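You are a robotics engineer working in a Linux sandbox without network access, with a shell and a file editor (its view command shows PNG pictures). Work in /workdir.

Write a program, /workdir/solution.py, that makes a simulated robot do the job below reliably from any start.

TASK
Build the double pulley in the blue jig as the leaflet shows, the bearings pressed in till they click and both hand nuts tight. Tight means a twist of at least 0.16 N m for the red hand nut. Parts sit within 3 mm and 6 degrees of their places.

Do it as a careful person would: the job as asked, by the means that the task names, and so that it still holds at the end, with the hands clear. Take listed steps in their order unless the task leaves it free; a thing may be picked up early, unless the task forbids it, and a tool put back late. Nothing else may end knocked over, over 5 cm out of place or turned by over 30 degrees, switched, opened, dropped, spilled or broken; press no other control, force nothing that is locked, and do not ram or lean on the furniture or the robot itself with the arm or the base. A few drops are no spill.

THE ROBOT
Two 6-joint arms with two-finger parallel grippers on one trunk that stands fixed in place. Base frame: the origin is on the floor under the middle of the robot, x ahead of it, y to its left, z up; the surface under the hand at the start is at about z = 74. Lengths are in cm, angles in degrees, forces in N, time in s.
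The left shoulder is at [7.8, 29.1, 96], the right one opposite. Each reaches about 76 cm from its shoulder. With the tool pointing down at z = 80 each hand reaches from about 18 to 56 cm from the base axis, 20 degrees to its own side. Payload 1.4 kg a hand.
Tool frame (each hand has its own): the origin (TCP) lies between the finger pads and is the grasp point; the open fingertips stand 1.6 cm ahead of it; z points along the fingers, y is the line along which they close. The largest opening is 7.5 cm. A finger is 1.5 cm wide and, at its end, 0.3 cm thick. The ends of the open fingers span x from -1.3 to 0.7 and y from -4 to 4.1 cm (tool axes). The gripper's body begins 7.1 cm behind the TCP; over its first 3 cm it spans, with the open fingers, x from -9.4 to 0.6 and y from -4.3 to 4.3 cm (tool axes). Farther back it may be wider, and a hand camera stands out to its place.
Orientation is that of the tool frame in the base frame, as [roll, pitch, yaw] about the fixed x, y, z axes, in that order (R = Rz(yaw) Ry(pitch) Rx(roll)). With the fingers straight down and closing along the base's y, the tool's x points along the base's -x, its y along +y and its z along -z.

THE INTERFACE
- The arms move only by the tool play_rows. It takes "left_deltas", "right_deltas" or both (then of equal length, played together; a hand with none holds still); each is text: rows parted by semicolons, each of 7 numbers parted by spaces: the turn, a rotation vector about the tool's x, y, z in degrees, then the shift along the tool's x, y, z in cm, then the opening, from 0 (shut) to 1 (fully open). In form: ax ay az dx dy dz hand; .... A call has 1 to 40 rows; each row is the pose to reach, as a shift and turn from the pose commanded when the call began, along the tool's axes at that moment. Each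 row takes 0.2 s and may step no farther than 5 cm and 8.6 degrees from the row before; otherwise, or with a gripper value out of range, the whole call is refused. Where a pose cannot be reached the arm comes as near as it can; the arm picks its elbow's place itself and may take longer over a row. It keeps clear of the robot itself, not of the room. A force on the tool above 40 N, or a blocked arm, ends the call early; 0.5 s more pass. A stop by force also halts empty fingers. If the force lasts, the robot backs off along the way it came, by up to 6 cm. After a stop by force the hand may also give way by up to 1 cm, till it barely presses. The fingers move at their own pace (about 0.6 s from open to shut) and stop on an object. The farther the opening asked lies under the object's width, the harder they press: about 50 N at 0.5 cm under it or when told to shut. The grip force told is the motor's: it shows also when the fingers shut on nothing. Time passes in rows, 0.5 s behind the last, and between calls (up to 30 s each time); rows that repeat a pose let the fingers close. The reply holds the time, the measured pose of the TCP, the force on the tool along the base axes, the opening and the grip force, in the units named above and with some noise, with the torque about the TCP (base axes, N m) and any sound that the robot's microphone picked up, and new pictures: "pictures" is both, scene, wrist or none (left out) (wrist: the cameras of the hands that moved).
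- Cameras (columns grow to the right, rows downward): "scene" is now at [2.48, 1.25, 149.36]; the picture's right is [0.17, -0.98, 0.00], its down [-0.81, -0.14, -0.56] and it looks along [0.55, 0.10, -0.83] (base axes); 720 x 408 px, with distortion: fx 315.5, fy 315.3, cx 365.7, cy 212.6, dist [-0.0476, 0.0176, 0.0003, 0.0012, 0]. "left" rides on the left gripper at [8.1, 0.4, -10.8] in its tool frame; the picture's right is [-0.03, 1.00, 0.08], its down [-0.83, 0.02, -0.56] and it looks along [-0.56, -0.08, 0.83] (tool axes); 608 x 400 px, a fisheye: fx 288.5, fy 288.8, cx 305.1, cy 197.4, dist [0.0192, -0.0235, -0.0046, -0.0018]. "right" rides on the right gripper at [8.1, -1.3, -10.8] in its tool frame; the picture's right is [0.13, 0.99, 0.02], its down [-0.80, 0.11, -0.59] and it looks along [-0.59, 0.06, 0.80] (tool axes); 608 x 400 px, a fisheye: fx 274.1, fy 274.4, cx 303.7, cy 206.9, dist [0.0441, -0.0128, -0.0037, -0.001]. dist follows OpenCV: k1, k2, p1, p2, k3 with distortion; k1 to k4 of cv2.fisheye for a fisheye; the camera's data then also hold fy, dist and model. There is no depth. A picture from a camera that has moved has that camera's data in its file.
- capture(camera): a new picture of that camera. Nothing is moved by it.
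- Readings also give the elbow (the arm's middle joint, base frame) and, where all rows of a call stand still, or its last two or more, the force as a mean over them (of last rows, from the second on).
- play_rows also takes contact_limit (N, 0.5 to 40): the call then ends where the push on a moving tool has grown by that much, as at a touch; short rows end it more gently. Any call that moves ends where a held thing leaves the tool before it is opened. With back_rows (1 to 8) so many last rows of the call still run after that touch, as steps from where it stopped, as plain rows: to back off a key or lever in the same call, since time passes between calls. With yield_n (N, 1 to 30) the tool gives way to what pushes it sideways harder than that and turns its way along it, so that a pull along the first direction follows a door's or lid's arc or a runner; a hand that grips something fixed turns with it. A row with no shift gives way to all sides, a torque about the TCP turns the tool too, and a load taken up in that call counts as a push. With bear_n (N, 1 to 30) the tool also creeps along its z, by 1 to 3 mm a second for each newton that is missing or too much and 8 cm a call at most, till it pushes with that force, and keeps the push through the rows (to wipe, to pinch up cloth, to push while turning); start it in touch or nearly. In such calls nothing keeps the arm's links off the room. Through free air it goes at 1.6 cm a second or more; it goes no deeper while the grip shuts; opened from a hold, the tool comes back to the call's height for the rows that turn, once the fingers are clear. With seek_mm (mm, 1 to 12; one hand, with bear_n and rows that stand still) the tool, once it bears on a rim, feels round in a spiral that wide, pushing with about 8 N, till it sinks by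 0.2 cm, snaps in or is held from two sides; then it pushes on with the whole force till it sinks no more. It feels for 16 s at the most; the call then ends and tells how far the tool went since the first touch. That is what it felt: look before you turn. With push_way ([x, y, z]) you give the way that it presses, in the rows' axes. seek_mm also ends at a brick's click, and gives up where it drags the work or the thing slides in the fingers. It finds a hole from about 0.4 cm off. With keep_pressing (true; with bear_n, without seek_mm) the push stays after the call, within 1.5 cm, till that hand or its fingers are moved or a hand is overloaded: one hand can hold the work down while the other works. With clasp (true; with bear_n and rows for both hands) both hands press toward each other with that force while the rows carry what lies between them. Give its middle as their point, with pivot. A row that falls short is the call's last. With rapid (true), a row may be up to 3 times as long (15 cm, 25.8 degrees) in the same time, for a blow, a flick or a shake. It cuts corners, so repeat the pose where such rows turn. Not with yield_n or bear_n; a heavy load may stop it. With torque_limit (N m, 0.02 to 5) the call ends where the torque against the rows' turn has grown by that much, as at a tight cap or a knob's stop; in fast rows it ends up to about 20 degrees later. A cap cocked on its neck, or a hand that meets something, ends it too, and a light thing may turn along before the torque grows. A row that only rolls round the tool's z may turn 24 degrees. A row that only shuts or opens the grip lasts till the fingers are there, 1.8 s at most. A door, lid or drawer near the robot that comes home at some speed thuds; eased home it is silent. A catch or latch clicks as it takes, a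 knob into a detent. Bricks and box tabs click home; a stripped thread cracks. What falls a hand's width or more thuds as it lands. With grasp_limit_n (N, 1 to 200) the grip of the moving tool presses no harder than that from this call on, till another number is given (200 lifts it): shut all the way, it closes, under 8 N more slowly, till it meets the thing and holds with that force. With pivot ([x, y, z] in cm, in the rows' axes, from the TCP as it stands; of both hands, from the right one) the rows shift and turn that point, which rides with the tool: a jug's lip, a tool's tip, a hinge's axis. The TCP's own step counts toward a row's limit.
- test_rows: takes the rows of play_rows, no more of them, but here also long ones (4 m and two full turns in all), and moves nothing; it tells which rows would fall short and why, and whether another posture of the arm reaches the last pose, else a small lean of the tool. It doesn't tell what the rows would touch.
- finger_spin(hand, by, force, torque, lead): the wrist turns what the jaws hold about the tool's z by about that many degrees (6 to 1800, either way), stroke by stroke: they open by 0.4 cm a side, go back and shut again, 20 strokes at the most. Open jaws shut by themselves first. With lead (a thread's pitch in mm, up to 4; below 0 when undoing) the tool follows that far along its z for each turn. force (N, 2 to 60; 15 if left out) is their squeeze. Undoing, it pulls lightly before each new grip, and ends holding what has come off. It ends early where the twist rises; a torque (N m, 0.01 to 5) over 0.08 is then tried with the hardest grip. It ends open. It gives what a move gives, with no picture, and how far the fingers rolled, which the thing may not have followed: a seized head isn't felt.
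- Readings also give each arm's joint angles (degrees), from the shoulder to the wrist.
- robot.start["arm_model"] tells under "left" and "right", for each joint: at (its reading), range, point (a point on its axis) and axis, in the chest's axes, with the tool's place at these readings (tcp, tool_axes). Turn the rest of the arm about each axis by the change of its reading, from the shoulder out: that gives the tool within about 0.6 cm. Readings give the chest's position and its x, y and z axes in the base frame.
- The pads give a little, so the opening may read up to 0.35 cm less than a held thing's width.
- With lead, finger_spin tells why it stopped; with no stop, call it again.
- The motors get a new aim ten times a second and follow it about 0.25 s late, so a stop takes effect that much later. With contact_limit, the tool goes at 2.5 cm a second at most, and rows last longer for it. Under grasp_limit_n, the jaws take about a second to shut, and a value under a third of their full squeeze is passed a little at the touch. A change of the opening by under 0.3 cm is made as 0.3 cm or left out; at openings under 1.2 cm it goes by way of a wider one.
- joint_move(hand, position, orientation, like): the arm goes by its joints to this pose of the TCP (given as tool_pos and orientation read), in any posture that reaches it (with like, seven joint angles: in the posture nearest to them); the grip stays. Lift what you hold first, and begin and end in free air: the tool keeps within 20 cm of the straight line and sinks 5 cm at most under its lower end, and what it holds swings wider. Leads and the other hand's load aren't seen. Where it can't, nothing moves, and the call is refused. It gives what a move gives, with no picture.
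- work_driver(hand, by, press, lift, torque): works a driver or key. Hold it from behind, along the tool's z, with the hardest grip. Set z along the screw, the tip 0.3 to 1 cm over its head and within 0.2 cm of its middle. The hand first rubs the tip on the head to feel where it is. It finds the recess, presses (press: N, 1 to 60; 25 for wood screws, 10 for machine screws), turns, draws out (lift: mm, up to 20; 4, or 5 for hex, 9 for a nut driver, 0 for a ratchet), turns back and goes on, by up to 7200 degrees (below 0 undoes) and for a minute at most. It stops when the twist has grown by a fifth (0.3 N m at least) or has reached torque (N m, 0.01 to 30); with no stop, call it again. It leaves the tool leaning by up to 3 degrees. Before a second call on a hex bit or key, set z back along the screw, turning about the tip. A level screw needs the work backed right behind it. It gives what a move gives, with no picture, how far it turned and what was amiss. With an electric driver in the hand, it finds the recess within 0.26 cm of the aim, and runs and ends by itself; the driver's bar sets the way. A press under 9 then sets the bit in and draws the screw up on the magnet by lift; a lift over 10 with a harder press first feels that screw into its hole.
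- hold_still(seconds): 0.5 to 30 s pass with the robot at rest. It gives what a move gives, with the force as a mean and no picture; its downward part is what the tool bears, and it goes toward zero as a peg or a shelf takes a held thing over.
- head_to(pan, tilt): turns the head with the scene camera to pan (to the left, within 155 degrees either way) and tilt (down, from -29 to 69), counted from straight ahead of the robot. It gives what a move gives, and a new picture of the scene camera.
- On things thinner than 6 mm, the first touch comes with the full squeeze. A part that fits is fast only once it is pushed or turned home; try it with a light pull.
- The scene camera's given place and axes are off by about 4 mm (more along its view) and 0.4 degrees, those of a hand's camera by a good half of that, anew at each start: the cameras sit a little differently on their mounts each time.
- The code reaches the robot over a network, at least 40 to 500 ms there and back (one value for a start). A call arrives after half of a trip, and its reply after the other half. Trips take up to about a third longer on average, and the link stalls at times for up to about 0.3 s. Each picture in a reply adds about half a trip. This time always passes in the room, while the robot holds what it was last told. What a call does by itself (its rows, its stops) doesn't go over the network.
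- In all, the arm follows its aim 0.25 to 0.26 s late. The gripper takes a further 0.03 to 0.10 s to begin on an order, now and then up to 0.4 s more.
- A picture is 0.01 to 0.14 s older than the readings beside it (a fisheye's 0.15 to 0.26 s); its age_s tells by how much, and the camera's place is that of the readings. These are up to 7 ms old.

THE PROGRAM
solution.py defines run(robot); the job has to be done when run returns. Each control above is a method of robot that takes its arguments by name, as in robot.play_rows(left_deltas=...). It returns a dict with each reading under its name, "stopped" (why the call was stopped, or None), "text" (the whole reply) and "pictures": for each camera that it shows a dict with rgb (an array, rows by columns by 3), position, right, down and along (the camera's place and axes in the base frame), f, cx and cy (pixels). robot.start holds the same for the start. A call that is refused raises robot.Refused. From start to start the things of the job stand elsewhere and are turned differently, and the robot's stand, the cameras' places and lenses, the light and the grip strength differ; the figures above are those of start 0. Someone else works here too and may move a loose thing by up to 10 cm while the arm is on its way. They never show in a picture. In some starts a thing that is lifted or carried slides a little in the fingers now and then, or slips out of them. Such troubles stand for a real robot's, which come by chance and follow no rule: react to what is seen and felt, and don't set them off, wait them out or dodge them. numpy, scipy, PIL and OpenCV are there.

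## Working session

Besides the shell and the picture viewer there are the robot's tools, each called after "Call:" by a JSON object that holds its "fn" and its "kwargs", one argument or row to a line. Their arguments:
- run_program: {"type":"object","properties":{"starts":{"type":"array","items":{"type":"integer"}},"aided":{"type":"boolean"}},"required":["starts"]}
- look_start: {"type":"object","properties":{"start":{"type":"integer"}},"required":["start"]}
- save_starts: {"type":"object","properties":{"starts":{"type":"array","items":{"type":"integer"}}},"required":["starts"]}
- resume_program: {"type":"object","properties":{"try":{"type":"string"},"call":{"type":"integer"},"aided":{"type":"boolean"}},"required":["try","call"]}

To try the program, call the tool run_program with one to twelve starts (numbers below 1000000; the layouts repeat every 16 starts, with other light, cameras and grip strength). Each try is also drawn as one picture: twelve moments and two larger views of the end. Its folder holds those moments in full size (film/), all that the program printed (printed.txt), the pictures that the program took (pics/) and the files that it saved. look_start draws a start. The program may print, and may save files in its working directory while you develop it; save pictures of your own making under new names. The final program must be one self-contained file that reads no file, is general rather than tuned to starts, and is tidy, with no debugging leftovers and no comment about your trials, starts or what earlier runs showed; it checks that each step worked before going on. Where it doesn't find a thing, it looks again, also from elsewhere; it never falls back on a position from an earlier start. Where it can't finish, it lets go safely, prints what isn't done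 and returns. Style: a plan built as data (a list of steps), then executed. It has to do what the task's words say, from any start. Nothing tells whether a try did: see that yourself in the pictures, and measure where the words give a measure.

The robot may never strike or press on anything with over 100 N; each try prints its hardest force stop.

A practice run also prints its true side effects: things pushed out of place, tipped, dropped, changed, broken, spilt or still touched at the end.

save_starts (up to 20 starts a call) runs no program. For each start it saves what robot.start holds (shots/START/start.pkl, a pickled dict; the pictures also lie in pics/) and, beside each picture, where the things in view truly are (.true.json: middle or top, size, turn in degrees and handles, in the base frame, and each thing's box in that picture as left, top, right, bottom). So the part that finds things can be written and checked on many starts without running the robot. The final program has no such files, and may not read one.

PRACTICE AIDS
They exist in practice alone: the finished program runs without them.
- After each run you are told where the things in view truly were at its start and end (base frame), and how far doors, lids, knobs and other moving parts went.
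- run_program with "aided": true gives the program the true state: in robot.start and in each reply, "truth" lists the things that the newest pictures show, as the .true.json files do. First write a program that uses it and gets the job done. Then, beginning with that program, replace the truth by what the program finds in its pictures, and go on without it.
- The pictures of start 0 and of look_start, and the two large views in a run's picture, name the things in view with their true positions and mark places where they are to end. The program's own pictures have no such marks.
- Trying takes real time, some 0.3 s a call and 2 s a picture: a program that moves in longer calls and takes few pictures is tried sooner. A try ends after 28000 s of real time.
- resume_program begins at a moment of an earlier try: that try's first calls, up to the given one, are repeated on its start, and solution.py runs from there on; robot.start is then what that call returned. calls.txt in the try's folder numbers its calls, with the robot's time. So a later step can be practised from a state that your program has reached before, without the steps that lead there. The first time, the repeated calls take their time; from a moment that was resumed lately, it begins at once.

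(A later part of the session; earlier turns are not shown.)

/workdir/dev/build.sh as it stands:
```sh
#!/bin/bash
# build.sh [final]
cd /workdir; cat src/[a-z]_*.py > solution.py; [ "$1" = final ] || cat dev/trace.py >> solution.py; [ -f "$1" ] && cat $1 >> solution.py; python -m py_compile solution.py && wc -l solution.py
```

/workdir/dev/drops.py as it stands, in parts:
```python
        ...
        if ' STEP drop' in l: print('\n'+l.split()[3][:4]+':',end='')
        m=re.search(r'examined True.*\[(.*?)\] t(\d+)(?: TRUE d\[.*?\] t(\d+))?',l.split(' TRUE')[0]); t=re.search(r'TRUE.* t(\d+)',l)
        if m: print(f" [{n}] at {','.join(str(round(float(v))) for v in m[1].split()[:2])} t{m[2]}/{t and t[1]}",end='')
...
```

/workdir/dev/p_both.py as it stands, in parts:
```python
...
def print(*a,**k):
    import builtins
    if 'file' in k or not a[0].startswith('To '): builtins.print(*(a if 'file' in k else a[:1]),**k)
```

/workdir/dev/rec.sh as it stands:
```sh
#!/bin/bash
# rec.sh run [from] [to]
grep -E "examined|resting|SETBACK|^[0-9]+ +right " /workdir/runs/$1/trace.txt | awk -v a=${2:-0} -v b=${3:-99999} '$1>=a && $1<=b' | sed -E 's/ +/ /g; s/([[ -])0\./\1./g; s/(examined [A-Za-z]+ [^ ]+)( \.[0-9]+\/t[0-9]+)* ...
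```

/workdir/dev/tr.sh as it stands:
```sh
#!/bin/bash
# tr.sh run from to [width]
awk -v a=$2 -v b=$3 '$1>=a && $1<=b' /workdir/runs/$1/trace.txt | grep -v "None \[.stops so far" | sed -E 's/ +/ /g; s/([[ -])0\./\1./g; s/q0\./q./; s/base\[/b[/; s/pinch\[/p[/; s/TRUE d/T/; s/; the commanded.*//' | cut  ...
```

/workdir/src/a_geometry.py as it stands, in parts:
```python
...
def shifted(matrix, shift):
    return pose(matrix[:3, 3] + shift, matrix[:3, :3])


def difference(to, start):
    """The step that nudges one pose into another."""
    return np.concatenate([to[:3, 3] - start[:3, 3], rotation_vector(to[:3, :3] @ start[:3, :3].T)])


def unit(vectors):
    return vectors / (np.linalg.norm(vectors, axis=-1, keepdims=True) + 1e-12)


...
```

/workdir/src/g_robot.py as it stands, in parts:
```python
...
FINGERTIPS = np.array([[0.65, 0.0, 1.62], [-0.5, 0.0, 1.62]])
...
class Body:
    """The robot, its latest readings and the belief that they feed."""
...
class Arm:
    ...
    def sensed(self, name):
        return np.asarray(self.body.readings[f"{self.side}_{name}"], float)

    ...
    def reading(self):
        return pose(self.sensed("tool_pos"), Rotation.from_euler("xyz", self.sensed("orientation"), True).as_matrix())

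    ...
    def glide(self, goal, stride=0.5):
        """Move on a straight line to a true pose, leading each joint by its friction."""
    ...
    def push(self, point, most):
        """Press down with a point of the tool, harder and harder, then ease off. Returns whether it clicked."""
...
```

Call:
{"fn": "run_program", "kwargs": {
  "starts": [232,228,235,226],
  "aided": true
}}

```text
start 232: the program ran to its end; ended at 2360 s after 957 calls; force stops 0; side effects: none; picture: runs/050_start232/film.png
truly, at the start (base frame, cm): studded side plate middle [66.8, 33.8, 77.0], turned -128.0 degrees; orange cable guard middle [30.2, -15.1, 75.9], turned -159.0 degrees; drilled side plate middle [60.1, -16.7, 75.4], turned 82.0 degrees; brass bush middle [33.4, 15.8, 75.0], turned -142.0 degrees; black pulley wheel middle [46.8, 42.7, 75.0], turned 137.0 degrees; white spacer middle [35.1, 37.6, 74.5], turned -62.0 degrees; brass bush middle [37.2, -14.2, 75.0], turned 122.0 degrees; black pulley wheel middle [36.6, -21.2, 75.0], turned 63.0 degrees; white spacer middle [58.5, 8.2, 74.5], turned 152.0 degrees; ball bearing middle [35.5, 28.4, 74.5], turned 117.0 degrees; red hand nut middle [37.0, 3.3, 75.1], turned 159.0 degrees; ball bearing middle [45.5, 15.9, 74.5], turned 85.0 degrees; red hand nut middle [34.2, -4.9, 75.1], turned 68.0 degrees; plate rest middle [59.9, -17.2, 74.6], turned -73.0 degrees
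truly, at the end (base frame, cm): studded side plate middle [52.1, 5.3, 78.8], turned -94.0 degrees; orange cable guard middle [52.0, 5.4, 78.1], turned -93.0 degrees; drilled side plate middle [52.0, 5.3, 80.3], turned 87.0 degrees; black pulley wheel middle [52.3, 9.6, 78.0], turned 56.0 degrees; black pulley wheel middle [51.8, 1.1, 78.0], turned 97.0 degrees; red hand nut middle [52.3, 9.7, 81.6], turned 115.0 degrees; red hand nut middle [51.9, 1.2, 81.6], turned 29.0 degrees; yellow weight plate middle [43.8, 87.3, 77.7], turned -3.0 degrees
The pulley is built.

start 228: the program ran to its end; ended at 1842 s after 789 calls; force stops 0; side effects: none; picture: runs/050_start228/film.png
truly, at the start (base frame, cm): studded side plate middle [57.5, -10.4, 77.8], turned -157.0 degrees; orange cable guard middle [28.6, -48.7, 76.6], turned -94.0 degrees; drilled side plate middle [44.6, -58.3, 76.1], turned 61.0 degrees; brass bush middle [41.5, -26.6, 75.6], turned 88.0 degrees; black pulley wheel middle [70.6, -26.2, 75.7], turned -55.0 degrees; white spacer middle [42.9, -19.9, 75.1], turned -172.0 degrees; brass bush middle [61.2, -49.7, 75.6], turned 160.0 degrees; black pulley wheel middle [35.8, -45.3, 75.7], turned 123.0 degrees; white spacer middle [47.4, -64.3, 75.1], turned 46.0 degrees; ball bearing middle [49.3, 2.1, 75.1], turned -145.0 degrees; red hand nut middle [30.8, -38.1, 75.8], turned -118.0 degrees; ball bearing middle [41.8, -37.3, 75.1], turned -121.0 degrees; red hand nut middle [62.3, -36.2, 75.8], turned -101.0 degrees; plate rest middle [44.2, -58.4, 75.2], turned -99.0 degrees
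truly, at the end (base frame, cm): studded side plate middle [50.6, -38.1, 79.7], turned -122.0 degrees; orange cable guard middle [50.5, -38.1, 79.0], turned -122.0 degrees; drilled side plate middle [50.5, -38.1, 81.3], turned -122.0 degrees; brass bush middle [53.0, -34.3, 78.0], turned 80.0 degrees; black pulley wheel middle [48.2, -42.0, 78.8], turned -8.0 degrees; white spacer middle [53.0, -34.3, 80.6], turned -128.0 degrees; black pulley wheel middle [53.0, -34.2, 78.8], turned 162.0 degrees; ball bearing middle [53.0, -34.2, 79.6], turned 179.0 degrees; red hand nut middle [53.1, -34.4, 82.7], turned -69.0 degrees; ball bearing middle [48.2, -42.0, 79.6], turned -88.0 degrees; red hand nut middle [48.1, -42.0, 82.7], turned -139.0 degrees; plate rest middle [44.2, -58.4, 75.2], turned -99.0 degrees
The pulley is built.

start 235: the program ran to its end; ended at 4422 s after 1342 calls; force stops 0; side effects: pb bearing0 on the floor; picture: runs/050_start235/film.png
truly, at the start (base frame, cm): studded side plate middle [57.1, 7.8, 76.6], turned 115.0 degrees; orange cable guard middle [59.4, -3.6, 75.5], turned -4.0 degrees; drilled side plate middle [54.7, -36.1, 75.0], turned 88.0 degrees; brass bush middle [37.6, -11.3, 74.6], turned -126.0 degrees; black pulley wheel middle [58.5, 23.3, 74.6], turned -76.0 degrees; white spacer middle [34.7, 10.1, 74.1], turned -59.0 degrees; brass bush middle [62.4, 0.0, 74.6], turned 11.0 degrees; black pulley wheel middle [26.1, -42.2, 74.6], turned -22.0 degrees; white spacer middle [31.3, -14.9, 74.1], turned -64.0 degrees; ball bearing middle [34.7, -5.1, 74.1], turned 136.0 degrees; red hand nut middle [49.4, 24.1, 74.7], turned -70.0 degrees; ball bearing middle [47.7, -36.0, 74.1], turned 120.0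 degrees; red hand nut middle [28.7, -34.1, 74.7], turned 132.0 degrees; plate rest middle [54.5, -35.6, 74.2], turned -67.0 degrees; yellow weight plate middle [50.6, 72.8, 77.3], turned -10.0 degrees; red weight plate middle [51.4, 77.2, 79.1], turned -10.0 degrees
truly, at the end (base frame, cm): studded side plate middle [49.0, -9.6, 78.5], turned 80.0 degrees; orange cable guard middle [49.0, -9.6, 77.8], turned 80.0 degrees; drilled side plate middle [54.7, -36.1, 75.0], turned 88.0 degrees; black pulley wheel middle [48.4, -13.8, 77.6], turned -118.0 degrees; white spacer middle [34.7, 10.1, 74.1], turned -59.0 degrees; black pulley wheel middle [49.8, -5.4, 77.6], turned 97.0 degrees; white spacer middle [31.3, -14.9, 74.1], turned -64.0 degrees; red hand nut middle [49.4, 24.1, 74.7], turned -70.0 degrees; ball bearing middle [49.8, -5.4, 78.9], turned 168.0 degrees; red hand nut middle [28.7, -34.1, 74.7], turned 132.0 degrees; yellow weight plate middle [50.6, 72.8, 77.3], turned -10.0 degrees; red weight plate middle [51.4, 77.2, 79.1], turned -10.0 degrees; blue weight plate middle [52.1, 81.5, 78.1], turned -10.0 degrees; plate rest middle [54.5, -35.6, 74.2], turned -67.0 degrees
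Not done:

start 226: the program ran to its end; ended at 2368 s after 980 calls; force stops 0; side effects: none; picture: runs/050_start226/film.png
truly, at the start (base frame, cm): studded side plate middle [44.0, 27.6, 76.7], turned 93.0 degrees; orange cable guard middle [39.5, 16.6, 75.6], turned -167.0 degrees; drilled side plate middle [58.3, -20.5, 74.9], turned -59.0 degrees; brass bush middle [42.1, -29.9, 74.6], turned -147.0 degrees; black pulley wheel middle [38.6, 3.4, 74.6], turned -119.0 degrees; white spacer middle [33.3, -4.6, 74.0], turned -68.0 degrees; brass bush middle [33.7, -25.7, 74.6], turned 105.0 degrees; black pulley wheel middle [35.3, -39.1, 74.6], turned 70.0 degrees; white spacer middle [32.3, -0.3, 74.0], turned 154.0 degrees; ball bearing middle [60.7, 18.9, 74.0], turned -12.0 degrees; red hand nut middle [31.4, 17.8, 74.7], turned -14.0 degrees; ball bearing middle [58.1, -3.9, 74.0], turned 62.0 degrees; red hand nut middle [41.1, -8.9, 74.7], turned -11.0 degrees; plate rest middle [58.4, -20.2, 74.1], turned -76.0 degrees
truly, at the end (base frame, cm): studded side plate middle [51.4, -0.3, 78.7], turned 86.0 degrees; orange cable guard middle [51.3, -0.3, 77.9], turned -93.0 degrees; drilled side plate middle [51.4, -0.3, 80.2], turned 86.0 degrees; black pulley wheel middle [51.7, 4.2, 77.8], turned -148.0 degrees; black pulley wheel middle [51.1, -4.8, 77.8], turned -176.0 degrees; red hand nut middle [51.2, -4.7, 81.7], turned 32.0 degrees; red hand nut middle [51.6, 4.4, 81.7], turned 119.0 degrees; yellow weight plate middle [44.2, 81.9, 77.2], turned -4.0 degrees; red weight plate middle [44.5, 86.3, 79.1], turned -4.0 degrees
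The pulley is built.
```

```bash
cd /workdir/dev; python3 press2.py '050_*' 2>/dev/null | grep ^F | sort -k2,2 -s; cd ..; for s in 226 228 232 235; do echo == $s; grep -E "push" runs/050_start$s/trace.txt | tr -s ' ' | tr '\n' ';'; echo; dev/rec.sh 050_start$s | grep -v "resting\|examined False" | sed 's/SETBACK //; s/examined True/ex/; s/ T\[.*\]//; s/cost/c/' | cut -c1-75 | head -22; done
```

```text
F14 226 True lean fw 2.7 side 0.7 tip -0.03 -0.03 pitch 30 roll -0.0
F10 226 True lean fw 4.5 side 0.9 tip -0.25 -0.08 pitch 20 roll -0.1
F7 226 False lean fw 3.2 side 0.3 tip 0.74 -0.04 pitch 30 roll -0.1
F6 226 False lean fw 7.7 side 1.0 tip -1.05 -0.12 pitch 20 roll -0.2
F11 228 True lean fw 3.6 side 0.5 tip -0.17 -0.09 pitch 20 roll -0.0
F10 228 True lean fw 5.4 side 1.0 tip -0.32 0.03 pitch 15 roll -0.1
F8 228 False lean fw 4.7 side 1.0 tip 0.63 -0.05 pitch 15 roll 0.0
F6 228 False lean fw 9.8 side 0.5 tip -1.02 -0.06 pitch 20 roll 0.1
F11 232 True lean fw 4.2 side 0.2 tip 0.03 0.08 pitch 15 roll 0.4
F7 232 True lean fw 10.4 side -3.2 tip 0.74 0.22 pitch 30 roll -0.0
F6 232 False lean fw 2.9 side 0.4 tip -0.93 -0.04 pitch 15 roll -0.1
== 226
408 push 12 False;419 push 24 True;432 push 12 False;444 push 24 True;
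48 test drop stud1 from [17.68 1.94 13.66]
60 ex .65/t1 [45.75 22.26 .00] t0 t0
164 test drop bush4 from [4.55 .10 5.73]
179 ex .49/t3 [51.62 4.04 2.41] t4 t0
205 test drop whee10 from [-4.38 -.03 3.40]
228 ex .67/t1 [38.61 5.15 .00] t0 t0
329 test drop bear6 from [4.55 .12 9.22]
342 ex .62/t174 [51.29 7.02 5.32] t7 t180
342 right bear6 left c 1 pitch 15 roll 4 rel 20 w 2.45 cant 0
374 ex .65/t180 [38.28 .61 .00] t0 
== 228
278 push 12 False;289 push 24 True;302 push 12 False;313 push 24 True;
168 test drop whee5 from [-4.58 .01 3.38]
189 ex .76/t0 [47.77 -11.28 .00] t0 t0
332 test drop spac7 from [10.63 12.85 11.77]
346 ex .66/t89 [41.66 -19.34 .84] t89 t90
346 right spac7 right c 8 pitch -21 roll -2 rel 68 w 1.78 cant 0
380 ex .75/t178 [51.84 -4.30 .00] t0 t0
475 test drop hand8 from [4.39 .06 7.95]
496 ex .71/t0 [44.46 -17.49 .00] t0 t0
== 232
324 push 12 False;339 push 24 True;354 push 12 True;
83 test drop bush4 from [4.23 .01 8.24]
96 ex .60/t2 [52.38 9.76 2.16] t2 t0
171 test drop whee10 from [-3.98 -.08 4.94]
187 ex .65/t1 [52.14 1.37 2.93] t1 t0
204 test drop bear6 from [10.31 7.15 9.08]
219 ex .58/t91 [49.80 36.95 1.21] t89 t90
219 right bear6 left c 9 pitch -5 roll -2 rel 84 w 2.45 cant 0
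260 ex .70/t179 [41.46 -1.61 .00] t0 t180
427 test drop dril3 from [.57 -.04 7.42]
440 ex .68/t1 [52.05 5.82 6.27] t1 t0
== 235

193 test drop whee5 from [-4.36 .07 8.07]
206 ex .59/t0 [47.28 -13.21 2.99] t0 t0
256 test drop bear6 from [-4.35 -.07 8.42]
472 no bearing is to be seen
646 no bearing is to be seen
792 no bearing is to be seen
988 no bearing is to be seen
1172 no bearing is to be seen
1341 no bearing is to be seen
```

```bash
cd /workdir && n=$(grep "push 40 False" runs/040_start215/trace.txt | cut -d' ' -f1); dev/tr.sh 040_start215 $((n-16)) $n 110; cat > dev/p_jam.py <<'E'

def run(robot):
    body=Body(robot); arm=min(body.arms.values(),key=lambda a:a.reading[2,3]); start=arm.place
    body.call("joint_move", hand=arm.side, position=(arm.sensed("tool_pos")+[0,0,1]).tolist(), orientation=arm.sensed("orientation").tolist())
    arm.command=shifted(start,Z); arm.gap=2.8; fw=unit(np.cross(start[:3,1],Z))
    for _ in range(2): arm.glide(shifted(start,0.4*fw))
    arm.gap=1.4
    for _ in range(2): arm.glide(shifted(start,0.4*fw-0.7*Z),0.15)
    print('moved',difference(arm.place,start)[:3]@fw)
    call=body.call
    def spy(c,**k):
        r=call(c,**k); print(arm.sensed('wrist_force')[2],body.clicks,end='; '); return r
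    body.call=spy
    print(_wrapped_push(arm,FINGERTIPS[0]-0.15*X,24))
_wrapped_push=Arm.push.__wrapped__
E
dev/build.sh dev/p_jam.py
```

```text
242 look l bear6 q.82/0.9/77 b[4.54 -.01 3.29] y-79.3 t6.3 p[.15 -.08 1.47] op2.77 F0 
244 look l bear6 q.82/1.0/75 b[4.54 -.01 3.29] y-79.3 t6.5 p[.19 -.06 2.33] op2.77 F1 
246 look l bear6 q.70/1.6/60 b[4.54 -.01 3.28] y-79.3 t6.1 p[.37 -.04 1.74] op1.37 F-1 
257 push 40 False
2346 solution.py
```

Call:
{"fn": "resume_program", "kwargs": {
  "try": "047_start232",
  "call": 272
}}

```text
start 232: the program ran to its end; ended at 731 s after 28 calls; force stops 0; side effects: none; picture: runs/051_start232/film.png
truly, at the start (base frame, cm): studded side plate middle [66.8, 33.8, 77.0], turned -128.0 degrees; orange cable guard middle [30.2, -15.1, 75.9], turned -159.0 degrees; drilled side plate middle [60.1, -16.7, 75.4], turned 82.0 degrees; brass bush middle [33.4, 15.8, 75.0], turned -142.0 degrees; black pulley wheel middle [46.8, 42.7, 75.0], turned 137.0 degrees; white spacer middle [35.1, 37.6, 74.5], turned -62.0 degrees; brass bush middle [37.2, -14.2, 75.0], turned 122.0 degrees; black pulley wheel middle [36.6, -21.2, 75.0], turned 63.0 degrees; white spacer middle [58.5, 8.2, 74.5], turned 152.0 degrees; ball bearing middle [35.5, 28.4, 74.5], turned 117.0 degrees; red hand nut middle [37.0, 3.3, 75.1], turned 159.0 degrees; ball bearing middle [45.5, 15.9, 74.5], turned 85.0 degrees; red hand nut middle [34.2, -4.9, 75.1], turned 68.0 degrees; plate rest middle [59.9, -17.2, 74.6], turned -73.0 degrees
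truly, at the end (base frame, cm): studded side plate middle [52.0, 5.3, 78.8], turned -93.0 degrees; orange cable guard middle [51.9, 5.4, 78.1], turned -93.0 degrees; drilled side plate middle [60.1, -16.7, 75.4], turned 82.0 degrees; black pulley wheel middle [52.2, 9.5, 78.0], turned 59.0 degrees; black pulley wheel middle [51.8, 1.2, 78.0], turned 98.0 degrees; white spacer middle [58.5, 8.2, 74.5], turned 152.0 degrees; ball bearing middle [52.2, 9.5, 78.7], turned 101.0 degrees; red hand nut middle [37.0, 3.3, 75.1], turned 159.0 degrees; ball bearing middle [51.8, 1.1, 79.3], turned 62.0 degrees; red hand nut middle [34.2, -4.9, 75.1], turned 68.0 degrees; plate rest middle [59.9, -17.2, 74.6], turned -73.0 degrees
moved 16.099999999983908
1.1 0; -0.1 0; -0.5 0; 1.0 0; 1.2 0; 2.3 0; 0.1 0; False
```

```bash
cd /workdir && sed -i 's/body=Body(robot); arm=min/body=Body(robot); body.call("hold_still",seconds=0.5); arm=min/' dev/p_jam.py && dev/build.sh dev/p_jam.py
```

```text
2346 solution.py
```

Call:
{"fn": "resume_program", "kwargs": {
  "try": "047_start232",
  "call": 272
}}

```text
start 232: the program ran to its end; ended at 591 s after 12 calls; force stops 0; side effects: none; picture: runs/052_start232/film.png
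truly, at the start (base frame, cm): studded side plate middle [66.8, 33.8, 77.0], turned -128.0 degrees; orange cable guard middle [30.2, -15.1, 75.9], turned -159.0 degrees; drilled side plate middle [60.1, -16.7, 75.4], turned 82.0 degrees; brass bush middle [33.4, 15.8, 75.0], turned -142.0 degrees; black pulley wheel middle [46.8, 42.7, 75.0], turned 137.0 degrees; white spacer middle [35.1, 37.6, 74.5], turned -62.0 degrees; brass bush middle [37.2, -14.2, 75.0], turned 122.0 degrees; black pulley wheel middle [36.6, -21.2, 75.0], turned 63.0 degrees; white spacer middle [58.5, 8.2, 74.5], turned 152.0 degrees; ball bearing middle [35.5, 28.4, 74.5], turned 117.0 degrees; red hand nut middle [37.0, 3.3, 75.1], turned 159.0 degrees; ball bearing middle [45.5, 15.9, 74.5], turned 85.0 degrees; red hand nut middle [34.2, -4.9, 75.1], turned 68.0 degrees; plate rest middle [59.9, -17.2, 74.6], turned -73.0 degrees
truly, at the end (base frame, cm): studded side plate middle [52.0, 5.3, 78.8], turned -93.0 degrees; orange cable guard middle [52.0, 5.4, 78.1], turned -93.0 degrees; drilled side plate middle [60.1, -16.7, 75.4], turned 82.0 degrees; black pulley wheel middle [52.2, 9.5, 78.0], turned 60.0 degrees; black pulley wheel middle [51.8, 1.1, 78.0], turned 98.0 degrees; white spacer middle [58.5, 8.2, 74.5], turned 152.0 degrees; ball bearing middle [52.2, 9.5, 78.7], turned 101.0 degrees; red hand nut middle [37.0, 3.3, 75.1], turned 159.0 degrees; ball bearing middle [51.8, 1.1, 78.7], turned 66.0 degrees; red hand nut middle [34.2, -4.9, 75.1], turned 68.0 degrees; plate rest middle [59.9, -17.2, 74.6], turned -73.0 degrees; leaflet middle [76.2, 3.2, 87.5], turned -92.0 degrees
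moved 0.4383145630935046
4.0 0; 5.6 0; 10.9 0; 15.0 0; 17.8 1; 0.3 1; True
```

Call:
{"fn": "resume_program", "kwargs": {
  "try": "040_start215",
  "call": 244
}}

```text
start 215: the program ran to its end; ended at 524 s after 13 calls; force stops 0; side effects: none; picture: runs/053_start215/film.png
truly, at the start (base frame, cm): studded side plate middle [62.7, 10.7, 76.5], turned -59.0 degrees; orange cable guard middle [67.4, 22.1, 75.4], turned 66.0 degrees; drilled side plate middle [56.0, -21.6, 74.6], turned 129.0 degrees; brass bush middle [55.9, 25.9, 74.4], turned 56.0 degrees; black pulley wheel middle [43.3, 30.3, 74.4], turned -55.0 degrees; white spacer middle [51.3, 18.6, 73.8], turned -113.0 degrees; brass bush middle [57.3, -30.6, 74.4], turned 0.0 degrees; black pulley wheel middle [33.5, -8.5, 74.4], turned 180.0 degrees; white spacer middle [45.8, -1.4, 73.8], turned 109.0 degrees; ball bearing middle [38.5, -1.7, 73.8], turned 83.0 degrees; red hand nut middle [43.2, 8.5, 74.5], turned 124.0 degrees; ball bearing middle [63.6, 31.6, 73.8], turned 133.0 degrees; red hand nut middle [33.1, 11.1, 74.5], turned 51.0 degrees
truly, at the end (base frame, cm): studded side plate middle [52.8, 3.3, 78.4], turned -83.0 degrees; orange cable guard middle [52.8, 3.3, 77.7], turned 97.0 degrees; drilled side plate middle [56.0, -21.6, 74.6], turned 129.0 degrees; black pulley wheel middle [52.2, 7.8, 77.5], turned -109.0 degrees; white spacer middle [51.3, 18.6, 73.8], turned -113.0 degrees; black pulley wheel middle [53.5, -1.0, 77.5], turned -165.0 degrees; white spacer middle [45.8, -1.4, 73.8], turned 109.0 degrees; ball bearing middle [52.3, 7.7, 78.9], turned 99.0 degrees; red hand nut middle [43.2, 8.5, 74.5], turned 124.0 degrees;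 ball bearing middle [53.4, -1.1, 79.0], turned 92.0 degrees; red hand nut middle [33.1, 11.1, 74.5], turned 51.0 degrees; plate rest middle [56.4, -21.5, 73.9], turned -47.0 degrees; leaflet middle [83.3, 12.4, 87.4], turned -81.0 degrees
moved 0.4422301797534644
4.3 0; 6.9 0; 11.0 0; 15.7 0; 18.2 0; 21.5 0; -1.8 0; False
```

```bash
cd /workdir && ls src dev && grep -n "def press" -A75 src/l_skills.py | head -150
```

```text
dev:
arm1.pkl
arm1.py
arm2.py
arm3.py
arm4.py
arm5.py
ba.py
ba1.py
ba2.pkl
ba2.py
ba3.py
ba4.py
base0.py
build.sh
cam0.py
cases.pkl
cue.py
dims.py
drops.py
dry.py
dry2.py
e2.py
e3.py
e4.py
e5.py
ex.py
ex2.py
ex3.py
ex4.py
ex5.py
f1.py
fing1.py
fr1.py
grasps.py
ik2.py
k1.py
kin.py
kk.py
lay2.py
lay3.pkl
lay3.py
layouts.py
leaflets.png
load.py
mont.py
nut.py
nut2.py
nut3.py
nutfit.py
o0
o1
ov.py
p_both.py
p_cock.py
p_cover.py
p_drop.py
p_far.py
p_grips.py
p_jam.py
p_perch.py
p_seat.py
p_slip.py
p_slip2.py
pics.py
press.py
press2.py
qual.py
reach.py
rec.sh
replay.py
res0.pkl
res1.pkl
rp.py
rubs.py
sag.py
sag2.py
sag3.py
sc0.png
sc1.png
sc2.png
sc3.png
seat.py
shelf.py
src_027
src_031
src_034
src_036
src_038
src_040
src_047
stat.py
steps.py
sub.py
sv.py
t1.py
t10.py
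t11.py
t12.py
t13.py
t2.py
t3.py
t4.pkl
t4.py
t5.py
t6.py
t7.py
t8.py
t9.py
tr.sh
trace.py
v0.png
v1.png
v2.png
v3.png
x1.py
x2.py
x3.py
x4.py
x5.py
x6.py
xb.sh
xbase.py
zoom.py

src:
a_geometry.py
b_shapes.py
b_sizes.py
c_picture.py
d_tracking.py
e_kinematics.py
f_belief.py
g_robot.py
h_eyes.py
i_search.py
j_workplace.py
k_planner.py
l_skills.py
m_plan.py
312:    def press(self, stud):
313-        """Push a bearing down, with a fingertip on either side of the stud, until it clicks.
314-        A light push settles it and a firm one sends it home; if it is cocked, a third goes to its high side."""
315-        bearing, tip = self.fitted[BEARING, stud], FINGERTIPS[0] - 0.15 * X
316-        _, side, pitch, yaw = Planner(self.workplace).sweep(self.belief.place(bearing), ON_BEARING, 0)
317-        arm, axes, ahead, shift = self.body.use(side), tool_axes(yaw, pitch), turn(Z, yaw) @ X, 0.0
318-        firm = min(24 + 2 * len(self.tried), 32)
319-
320-        def over(height):
321-            top = self.belief.relative(bearing, self.base).place[2, 3] / self.belief.scale + BEARING.height
322-            return pose(self.seat(BEARING, stud, top)[:3, 3] + shift * ahead + height * Z - axes @ tip, axes)
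323-
324-        self.tried.append(over(0))
325-        arm.travel(over(0), 2.8)
326-        for force, off_centre in ((8, 0.0), (firm, 0.0), (firm, 0.45)):
327-            if stud not in self.clicked:
328-                self.watch(arm, bearing, IN_WHEEL)
329-                shift = -off_centre * np.sign(self.belief.place(bearing)[:3, 2] @ ahead)
330-                self.straddle(arm, bearing, over)
331-                if arm.push(tip, force):
332-                    self.clicked.add(stud)
333-                arm.open(2.8)
334-        if stud not in self.clicked:
335-            raise Setback("the bearing did not click")
336-        if not self.confirm(arm, bearing, stud):
337-            raise Setback("the bearing does not lie on its seat")
338-
339-    def straddle(self, arm, bearing, over):
340-        """Set the fingertips on a bearing; `over` gives the tool's pose for a height above it."""
341-        def look():
342-            self.watch(arm, bearing, IN_WHEEL)
343-            return np.abs(difference(arm.place, over(0))[:3])
344-
345-        for attempt in range(5):
346-            arm.glide(over(0.6), stride=0.7)
347-            if look()[:2].max() < 0.3 + 0.1 * attempt:
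348-                arm.gap = ON_BEARING.gap
349-                arm.glide(over(-0.1), stride=0.15)
350-                if (look() / [1, 1, 2]).max() < 0.16 + 0.04 * attempt:
351-                    return
352-        raise Setback("the fingertips do not get on the bearing")
353-
354-    # Screwing the nuts down.
355-
356-    def tighten(self, stud):
357-        """Screw a hand nut down stroke by stroke: briskly while it runs free, then with feeling."""
358-        nut, grip = self.fitted[NUT, stud], GRIPS[NUT][0]
359-        planner, place = Planner(self.workplace), self.belief.place(nut)
360-        span = 144 if planner.sweep(place, grip, 144)[0] < planner.sweep(place, grip, 72)[0] + 4 else 72
361-        _, side, pitch, first = planner.sweep(place, grip, span)
362-        arm = self.body.use(side)
363-
364-        def axis():
365-            return self.belief.place(nut)[:3, 3]
366-
367-        def hold(yaw):
368-            return pose(axis()) @ grip.hold(self.belief.scale, yaw, pitch)
369-
370-        def aligned():
371-            return first - 28 + wrapped(heading(self.belief.place(nut)[:3, 0]) - first + 28, NUT.period)
372-
373-        self.tried.append(hold(aligned()))
374-        arm.travel(hold(aligned()), grip.gap)
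375-        for _ in range(3600 // span):
376-            self.watch(arm, nut, spread(0.01, 0.03, 0.1, 1.5))
377-            for _ in range(3):
378-                arm.glide(hold(aligned()))
379-                if np.abs(difference(arm.place, hold(aligned()))[:3]).max() < 0.25:
380-                    break
381-            yaw = aligned()
382-            arm.shut()
383-            if abs(arm.opening - grip.width * self.belief.scale) > grip.leeway:
384-                raise Setback("the fingers missed the hand nut")
385-            before = arm.place
386-            tight = self.stroke(arm, nut, hold(yaw), yaw - first + span)
387-            by = np.degrees(difference(arm.place, before)[5])
```

```bash
cd /workdir && cat dev/p_jam.py && cat dev/build.sh && ls runs | tail -12 && grep -n "def push" -A40 src/g_robot.py
```

```text
def run(robot):
    body=Body(robot); body.call("hold_still",seconds=0.5); arm=min(body.arms.values(),key=lambda a:a.reading[2,3]); start=arm.place
    body.call("joint_move", hand=arm.side, position=(arm.sensed("tool_pos")+[0,0,1]).tolist(), orientation=arm.sensed("orientation").tolist())
    arm.command=shifted(start,Z); arm.gap=2.8; fw=unit(np.cross(start[:3,1],Z))
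    for _ in range(2): arm.glide(shifted(start,0.4*fw))
    arm.gap=1.4
    for _ in range(2): arm.glide(shifted(start,0.4*fw-0.7*Z),0.15)
    print('moved',difference(arm.place,start)[:3]@fw)
    call=body.call
    def spy(c,**k):
        r=call(c,**k); print(arm.sensed('wrist_force')[2],body.clicks,end='; '); return r
    body.call=spy
    print(_wrapped_push(arm,FINGERTIPS[0]-0.15*X,24))
_wrapped_push=Arm.push.__wrapped__
#!/bin/bash
# build.sh [final]
cd /workdir; cat src/[a-z]_*.py > solution.py; [ "$1" = final ] || cat dev/trace.py >> solution.py; [ -f "$1" ] && cat $1 >> solution.py; python -m py_compile solution.py && wc -l solution.py
048_start230
048_start235
049_start215
049_start228
049_start232
050_start226
050_start228
050_start232
050_start235
051_start232
052_start232
053_start215
166:    def push(self, point, most):
167-        """Press down with a point of the tool, harder and harder, then ease off. Returns whether it clicked."""
168-        angles, clicks, force, stopped = self.angles, self.body.clicks, 0, None
169-        while force < most and self.body.clicks == clicks and not stopped:
170-            stopped = self.play_angles([angles + self.strain(angles, -(force + more) * Z, point) for more in (1.3, 2.7, 4)])
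171-            force += 4
172-        self.play_angles([angles + self.strain(angles, -less * Z, point) for less in np.linspace(0 if stopped else force, 0, 8)[1:]])
173-        return self.body.clicks > clicks
174-
175-    def orbit(self, start, axis, yaws, push=0.0, **options):
176-        """Go through a true pose's turns about the upright through a point. Returns why it stopped, or None."""
177-        path = self.belief.angles_for(self.side, np.array([spin(axis, yaw) @ start for yaw in yaws]))
178-        return self.play_angles([angles + self.strain(angles, -push * Z, PINCH) for angles in path], **options)
179-
180-    def within_reach(self, tool):
181-        """A pose, drawn in toward the shoulder as far as it takes to reach it."""
182-        inward = unit((SHOULDERS[self.side] - tool[:3, 3]) * [1, 1, 0])
183-        tools = np.array([shifted(tool, inward * distance) for distance in np.arange(0, 20, 0.25)])
184-        angles = self.belief.angles_for(self.side, tools)
185-        return tools[np.argmax((joint_margin(angles) > 1.5) & (angles[:, 2] > 34))]
186-
187-    def above(self, tool):
188-        """The pose over a given one at which the fingers and their load pass over everything."""
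189-        points = np.vstack([FINGERTIPS, apply(self.load, self.held.kind.rims)]) if self.held else FINGERTIPS
190-        lowest = apply(tool, points)[:, 2].min() - self.belief.table
191-        return self.within_reach(shifted(tool, max(TRAVEL_HEIGHT - lowest, 0) * Z))
192-
193-    def rise(self):
194-        if self.above(self.place)[2, 3] > self.place[2, 3] + 0.7:
195-            self.glide(self.above(self.place), stride=1.0)
196-        if not self.command_is_known:
197-            # After a stop the motors' aim is known only roughly; a move to a stated pose fixes it again.
198-            self.command_is_known = True
199-            self.body.aim_at_readings()
200-            self.body.call("joint_move", hand=self.side, position=self.sensed("tool_pos").tolist(),
201-                           orientation=self.sensed("orientation").tolist())
202-
203-    def travel(self, tool, gap=None):
204-        """Go up, and across to above a true pose."""
205-        self.rise()
206-        self.gap = self.gap if gap is None else gap
```

```bash
cd /workdir && sed -i 's/0\.4\*fw/0.7*fw/g' dev/p_jam.py && dev/build.sh dev/p_jam.py && cat runs/053_start215/printed.txt | head; cat runs/052_start232/printed.txt | head
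```

```text
2346 solution.py
moved 0.4422301797534644
4.3 0; 6.9 0; 11.0 0; 15.7 0; 18.2 0; 21.5 0; -1.8 0; False
moved 0.4383145630935046
4.0 0; 5.6 0; 10.9 0; 15.0 0; 17.8 1; 0.3 1; True
```

Call:
{"fn": "resume_program", "kwargs": {
  "try": "040_start215",
  "call": 244
}}

```text
start 215: the program ran to its end; ended at 524 s after 13 calls; force stops 0; side effects: pb bearing0 is still touched; picture: runs/054_start215/film.png
truly, at the start (base frame, cm): studded side plate middle [62.7, 10.7, 76.5], turned -59.0 degrees; orange cable guard middle [67.4, 22.1, 75.4], turned 66.0 degrees; drilled side plate middle [56.0, -21.6, 74.6], turned 129.0 degrees; brass bush middle [55.9, 25.9, 74.4], turned 56.0 degrees; black pulley wheel middle [43.3, 30.3, 74.4], turned -55.0 degrees; white spacer middle [51.3, 18.6, 73.8], turned -113.0 degrees; brass bush middle [57.3, -30.6, 74.4], turned 0.0 degrees; black pulley wheel middle [33.5, -8.5, 74.4], turned 180.0 degrees; white spacer middle [45.8, -1.4, 73.8], turned 109.0 degrees; ball bearing middle [38.5, -1.7, 73.8], turned 83.0 degrees; red hand nut middle [43.2, 8.5, 74.5], turned 124.0 degrees; ball bearing middle [63.6, 31.6, 73.8], turned 133.0 degrees; red hand nut middle [33.1, 11.1, 74.5], turned 51.0 degrees
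truly, at the end (base frame, cm): studded side plate middle [52.8, 3.3, 78.4], turned -83.0 degrees; orange cable guard middle [52.8, 3.3, 77.7], turned 97.0 degrees; drilled side plate middle [56.0, -21.6, 74.6], turned 129.0 degrees; black pulley wheel middle [52.2, 7.8, 77.5], turned -110.0 degrees; white spacer middle [51.3, 18.6, 73.8], turned -113.0 degrees; black pulley wheel middle [53.5, -1.0, 77.5], turned -165.0 degrees; white spacer middle [45.8, -1.4, 73.8], turned 109.0 degrees; ball bearing middle [52.3, 7.7, 78.9], turned 99.0 degrees; red hand nut middle [43.2, 8.5, 74.5], turned 124.0 degrees; ball bearing middle [53.4, -1.1, 78.9], turned 92.0 degrees; red hand nut middle [33.1, 11.1, 74.5], turned 51.0 degrees; plate rest middle [56.4, -21.5, 73.9], turned -47.0 degrees; leaflet middle [83.3, 12.4, 87.4], turned -81.0 degrees
moved 0.742756290559187
5.1 0; 6.3 0; 11.6 0; 14.1 0; 17.7 0; 22.0 0; 2.0 0; False
```

```bash
cd /workdir && cp -r src dev/src_055 && dev/build.sh final && grep -n "print(\|open(\"\|truth\|pickle" solution.py
```

```text
2254 solution.py
2243:            print(f"To {step.text}: {setback}.")
2252:            print("Not done:", "; ".join(left.text for left in plan[index:-1] or plan[-1:]) + ".")
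2254:    print("The pulley is built.")
```

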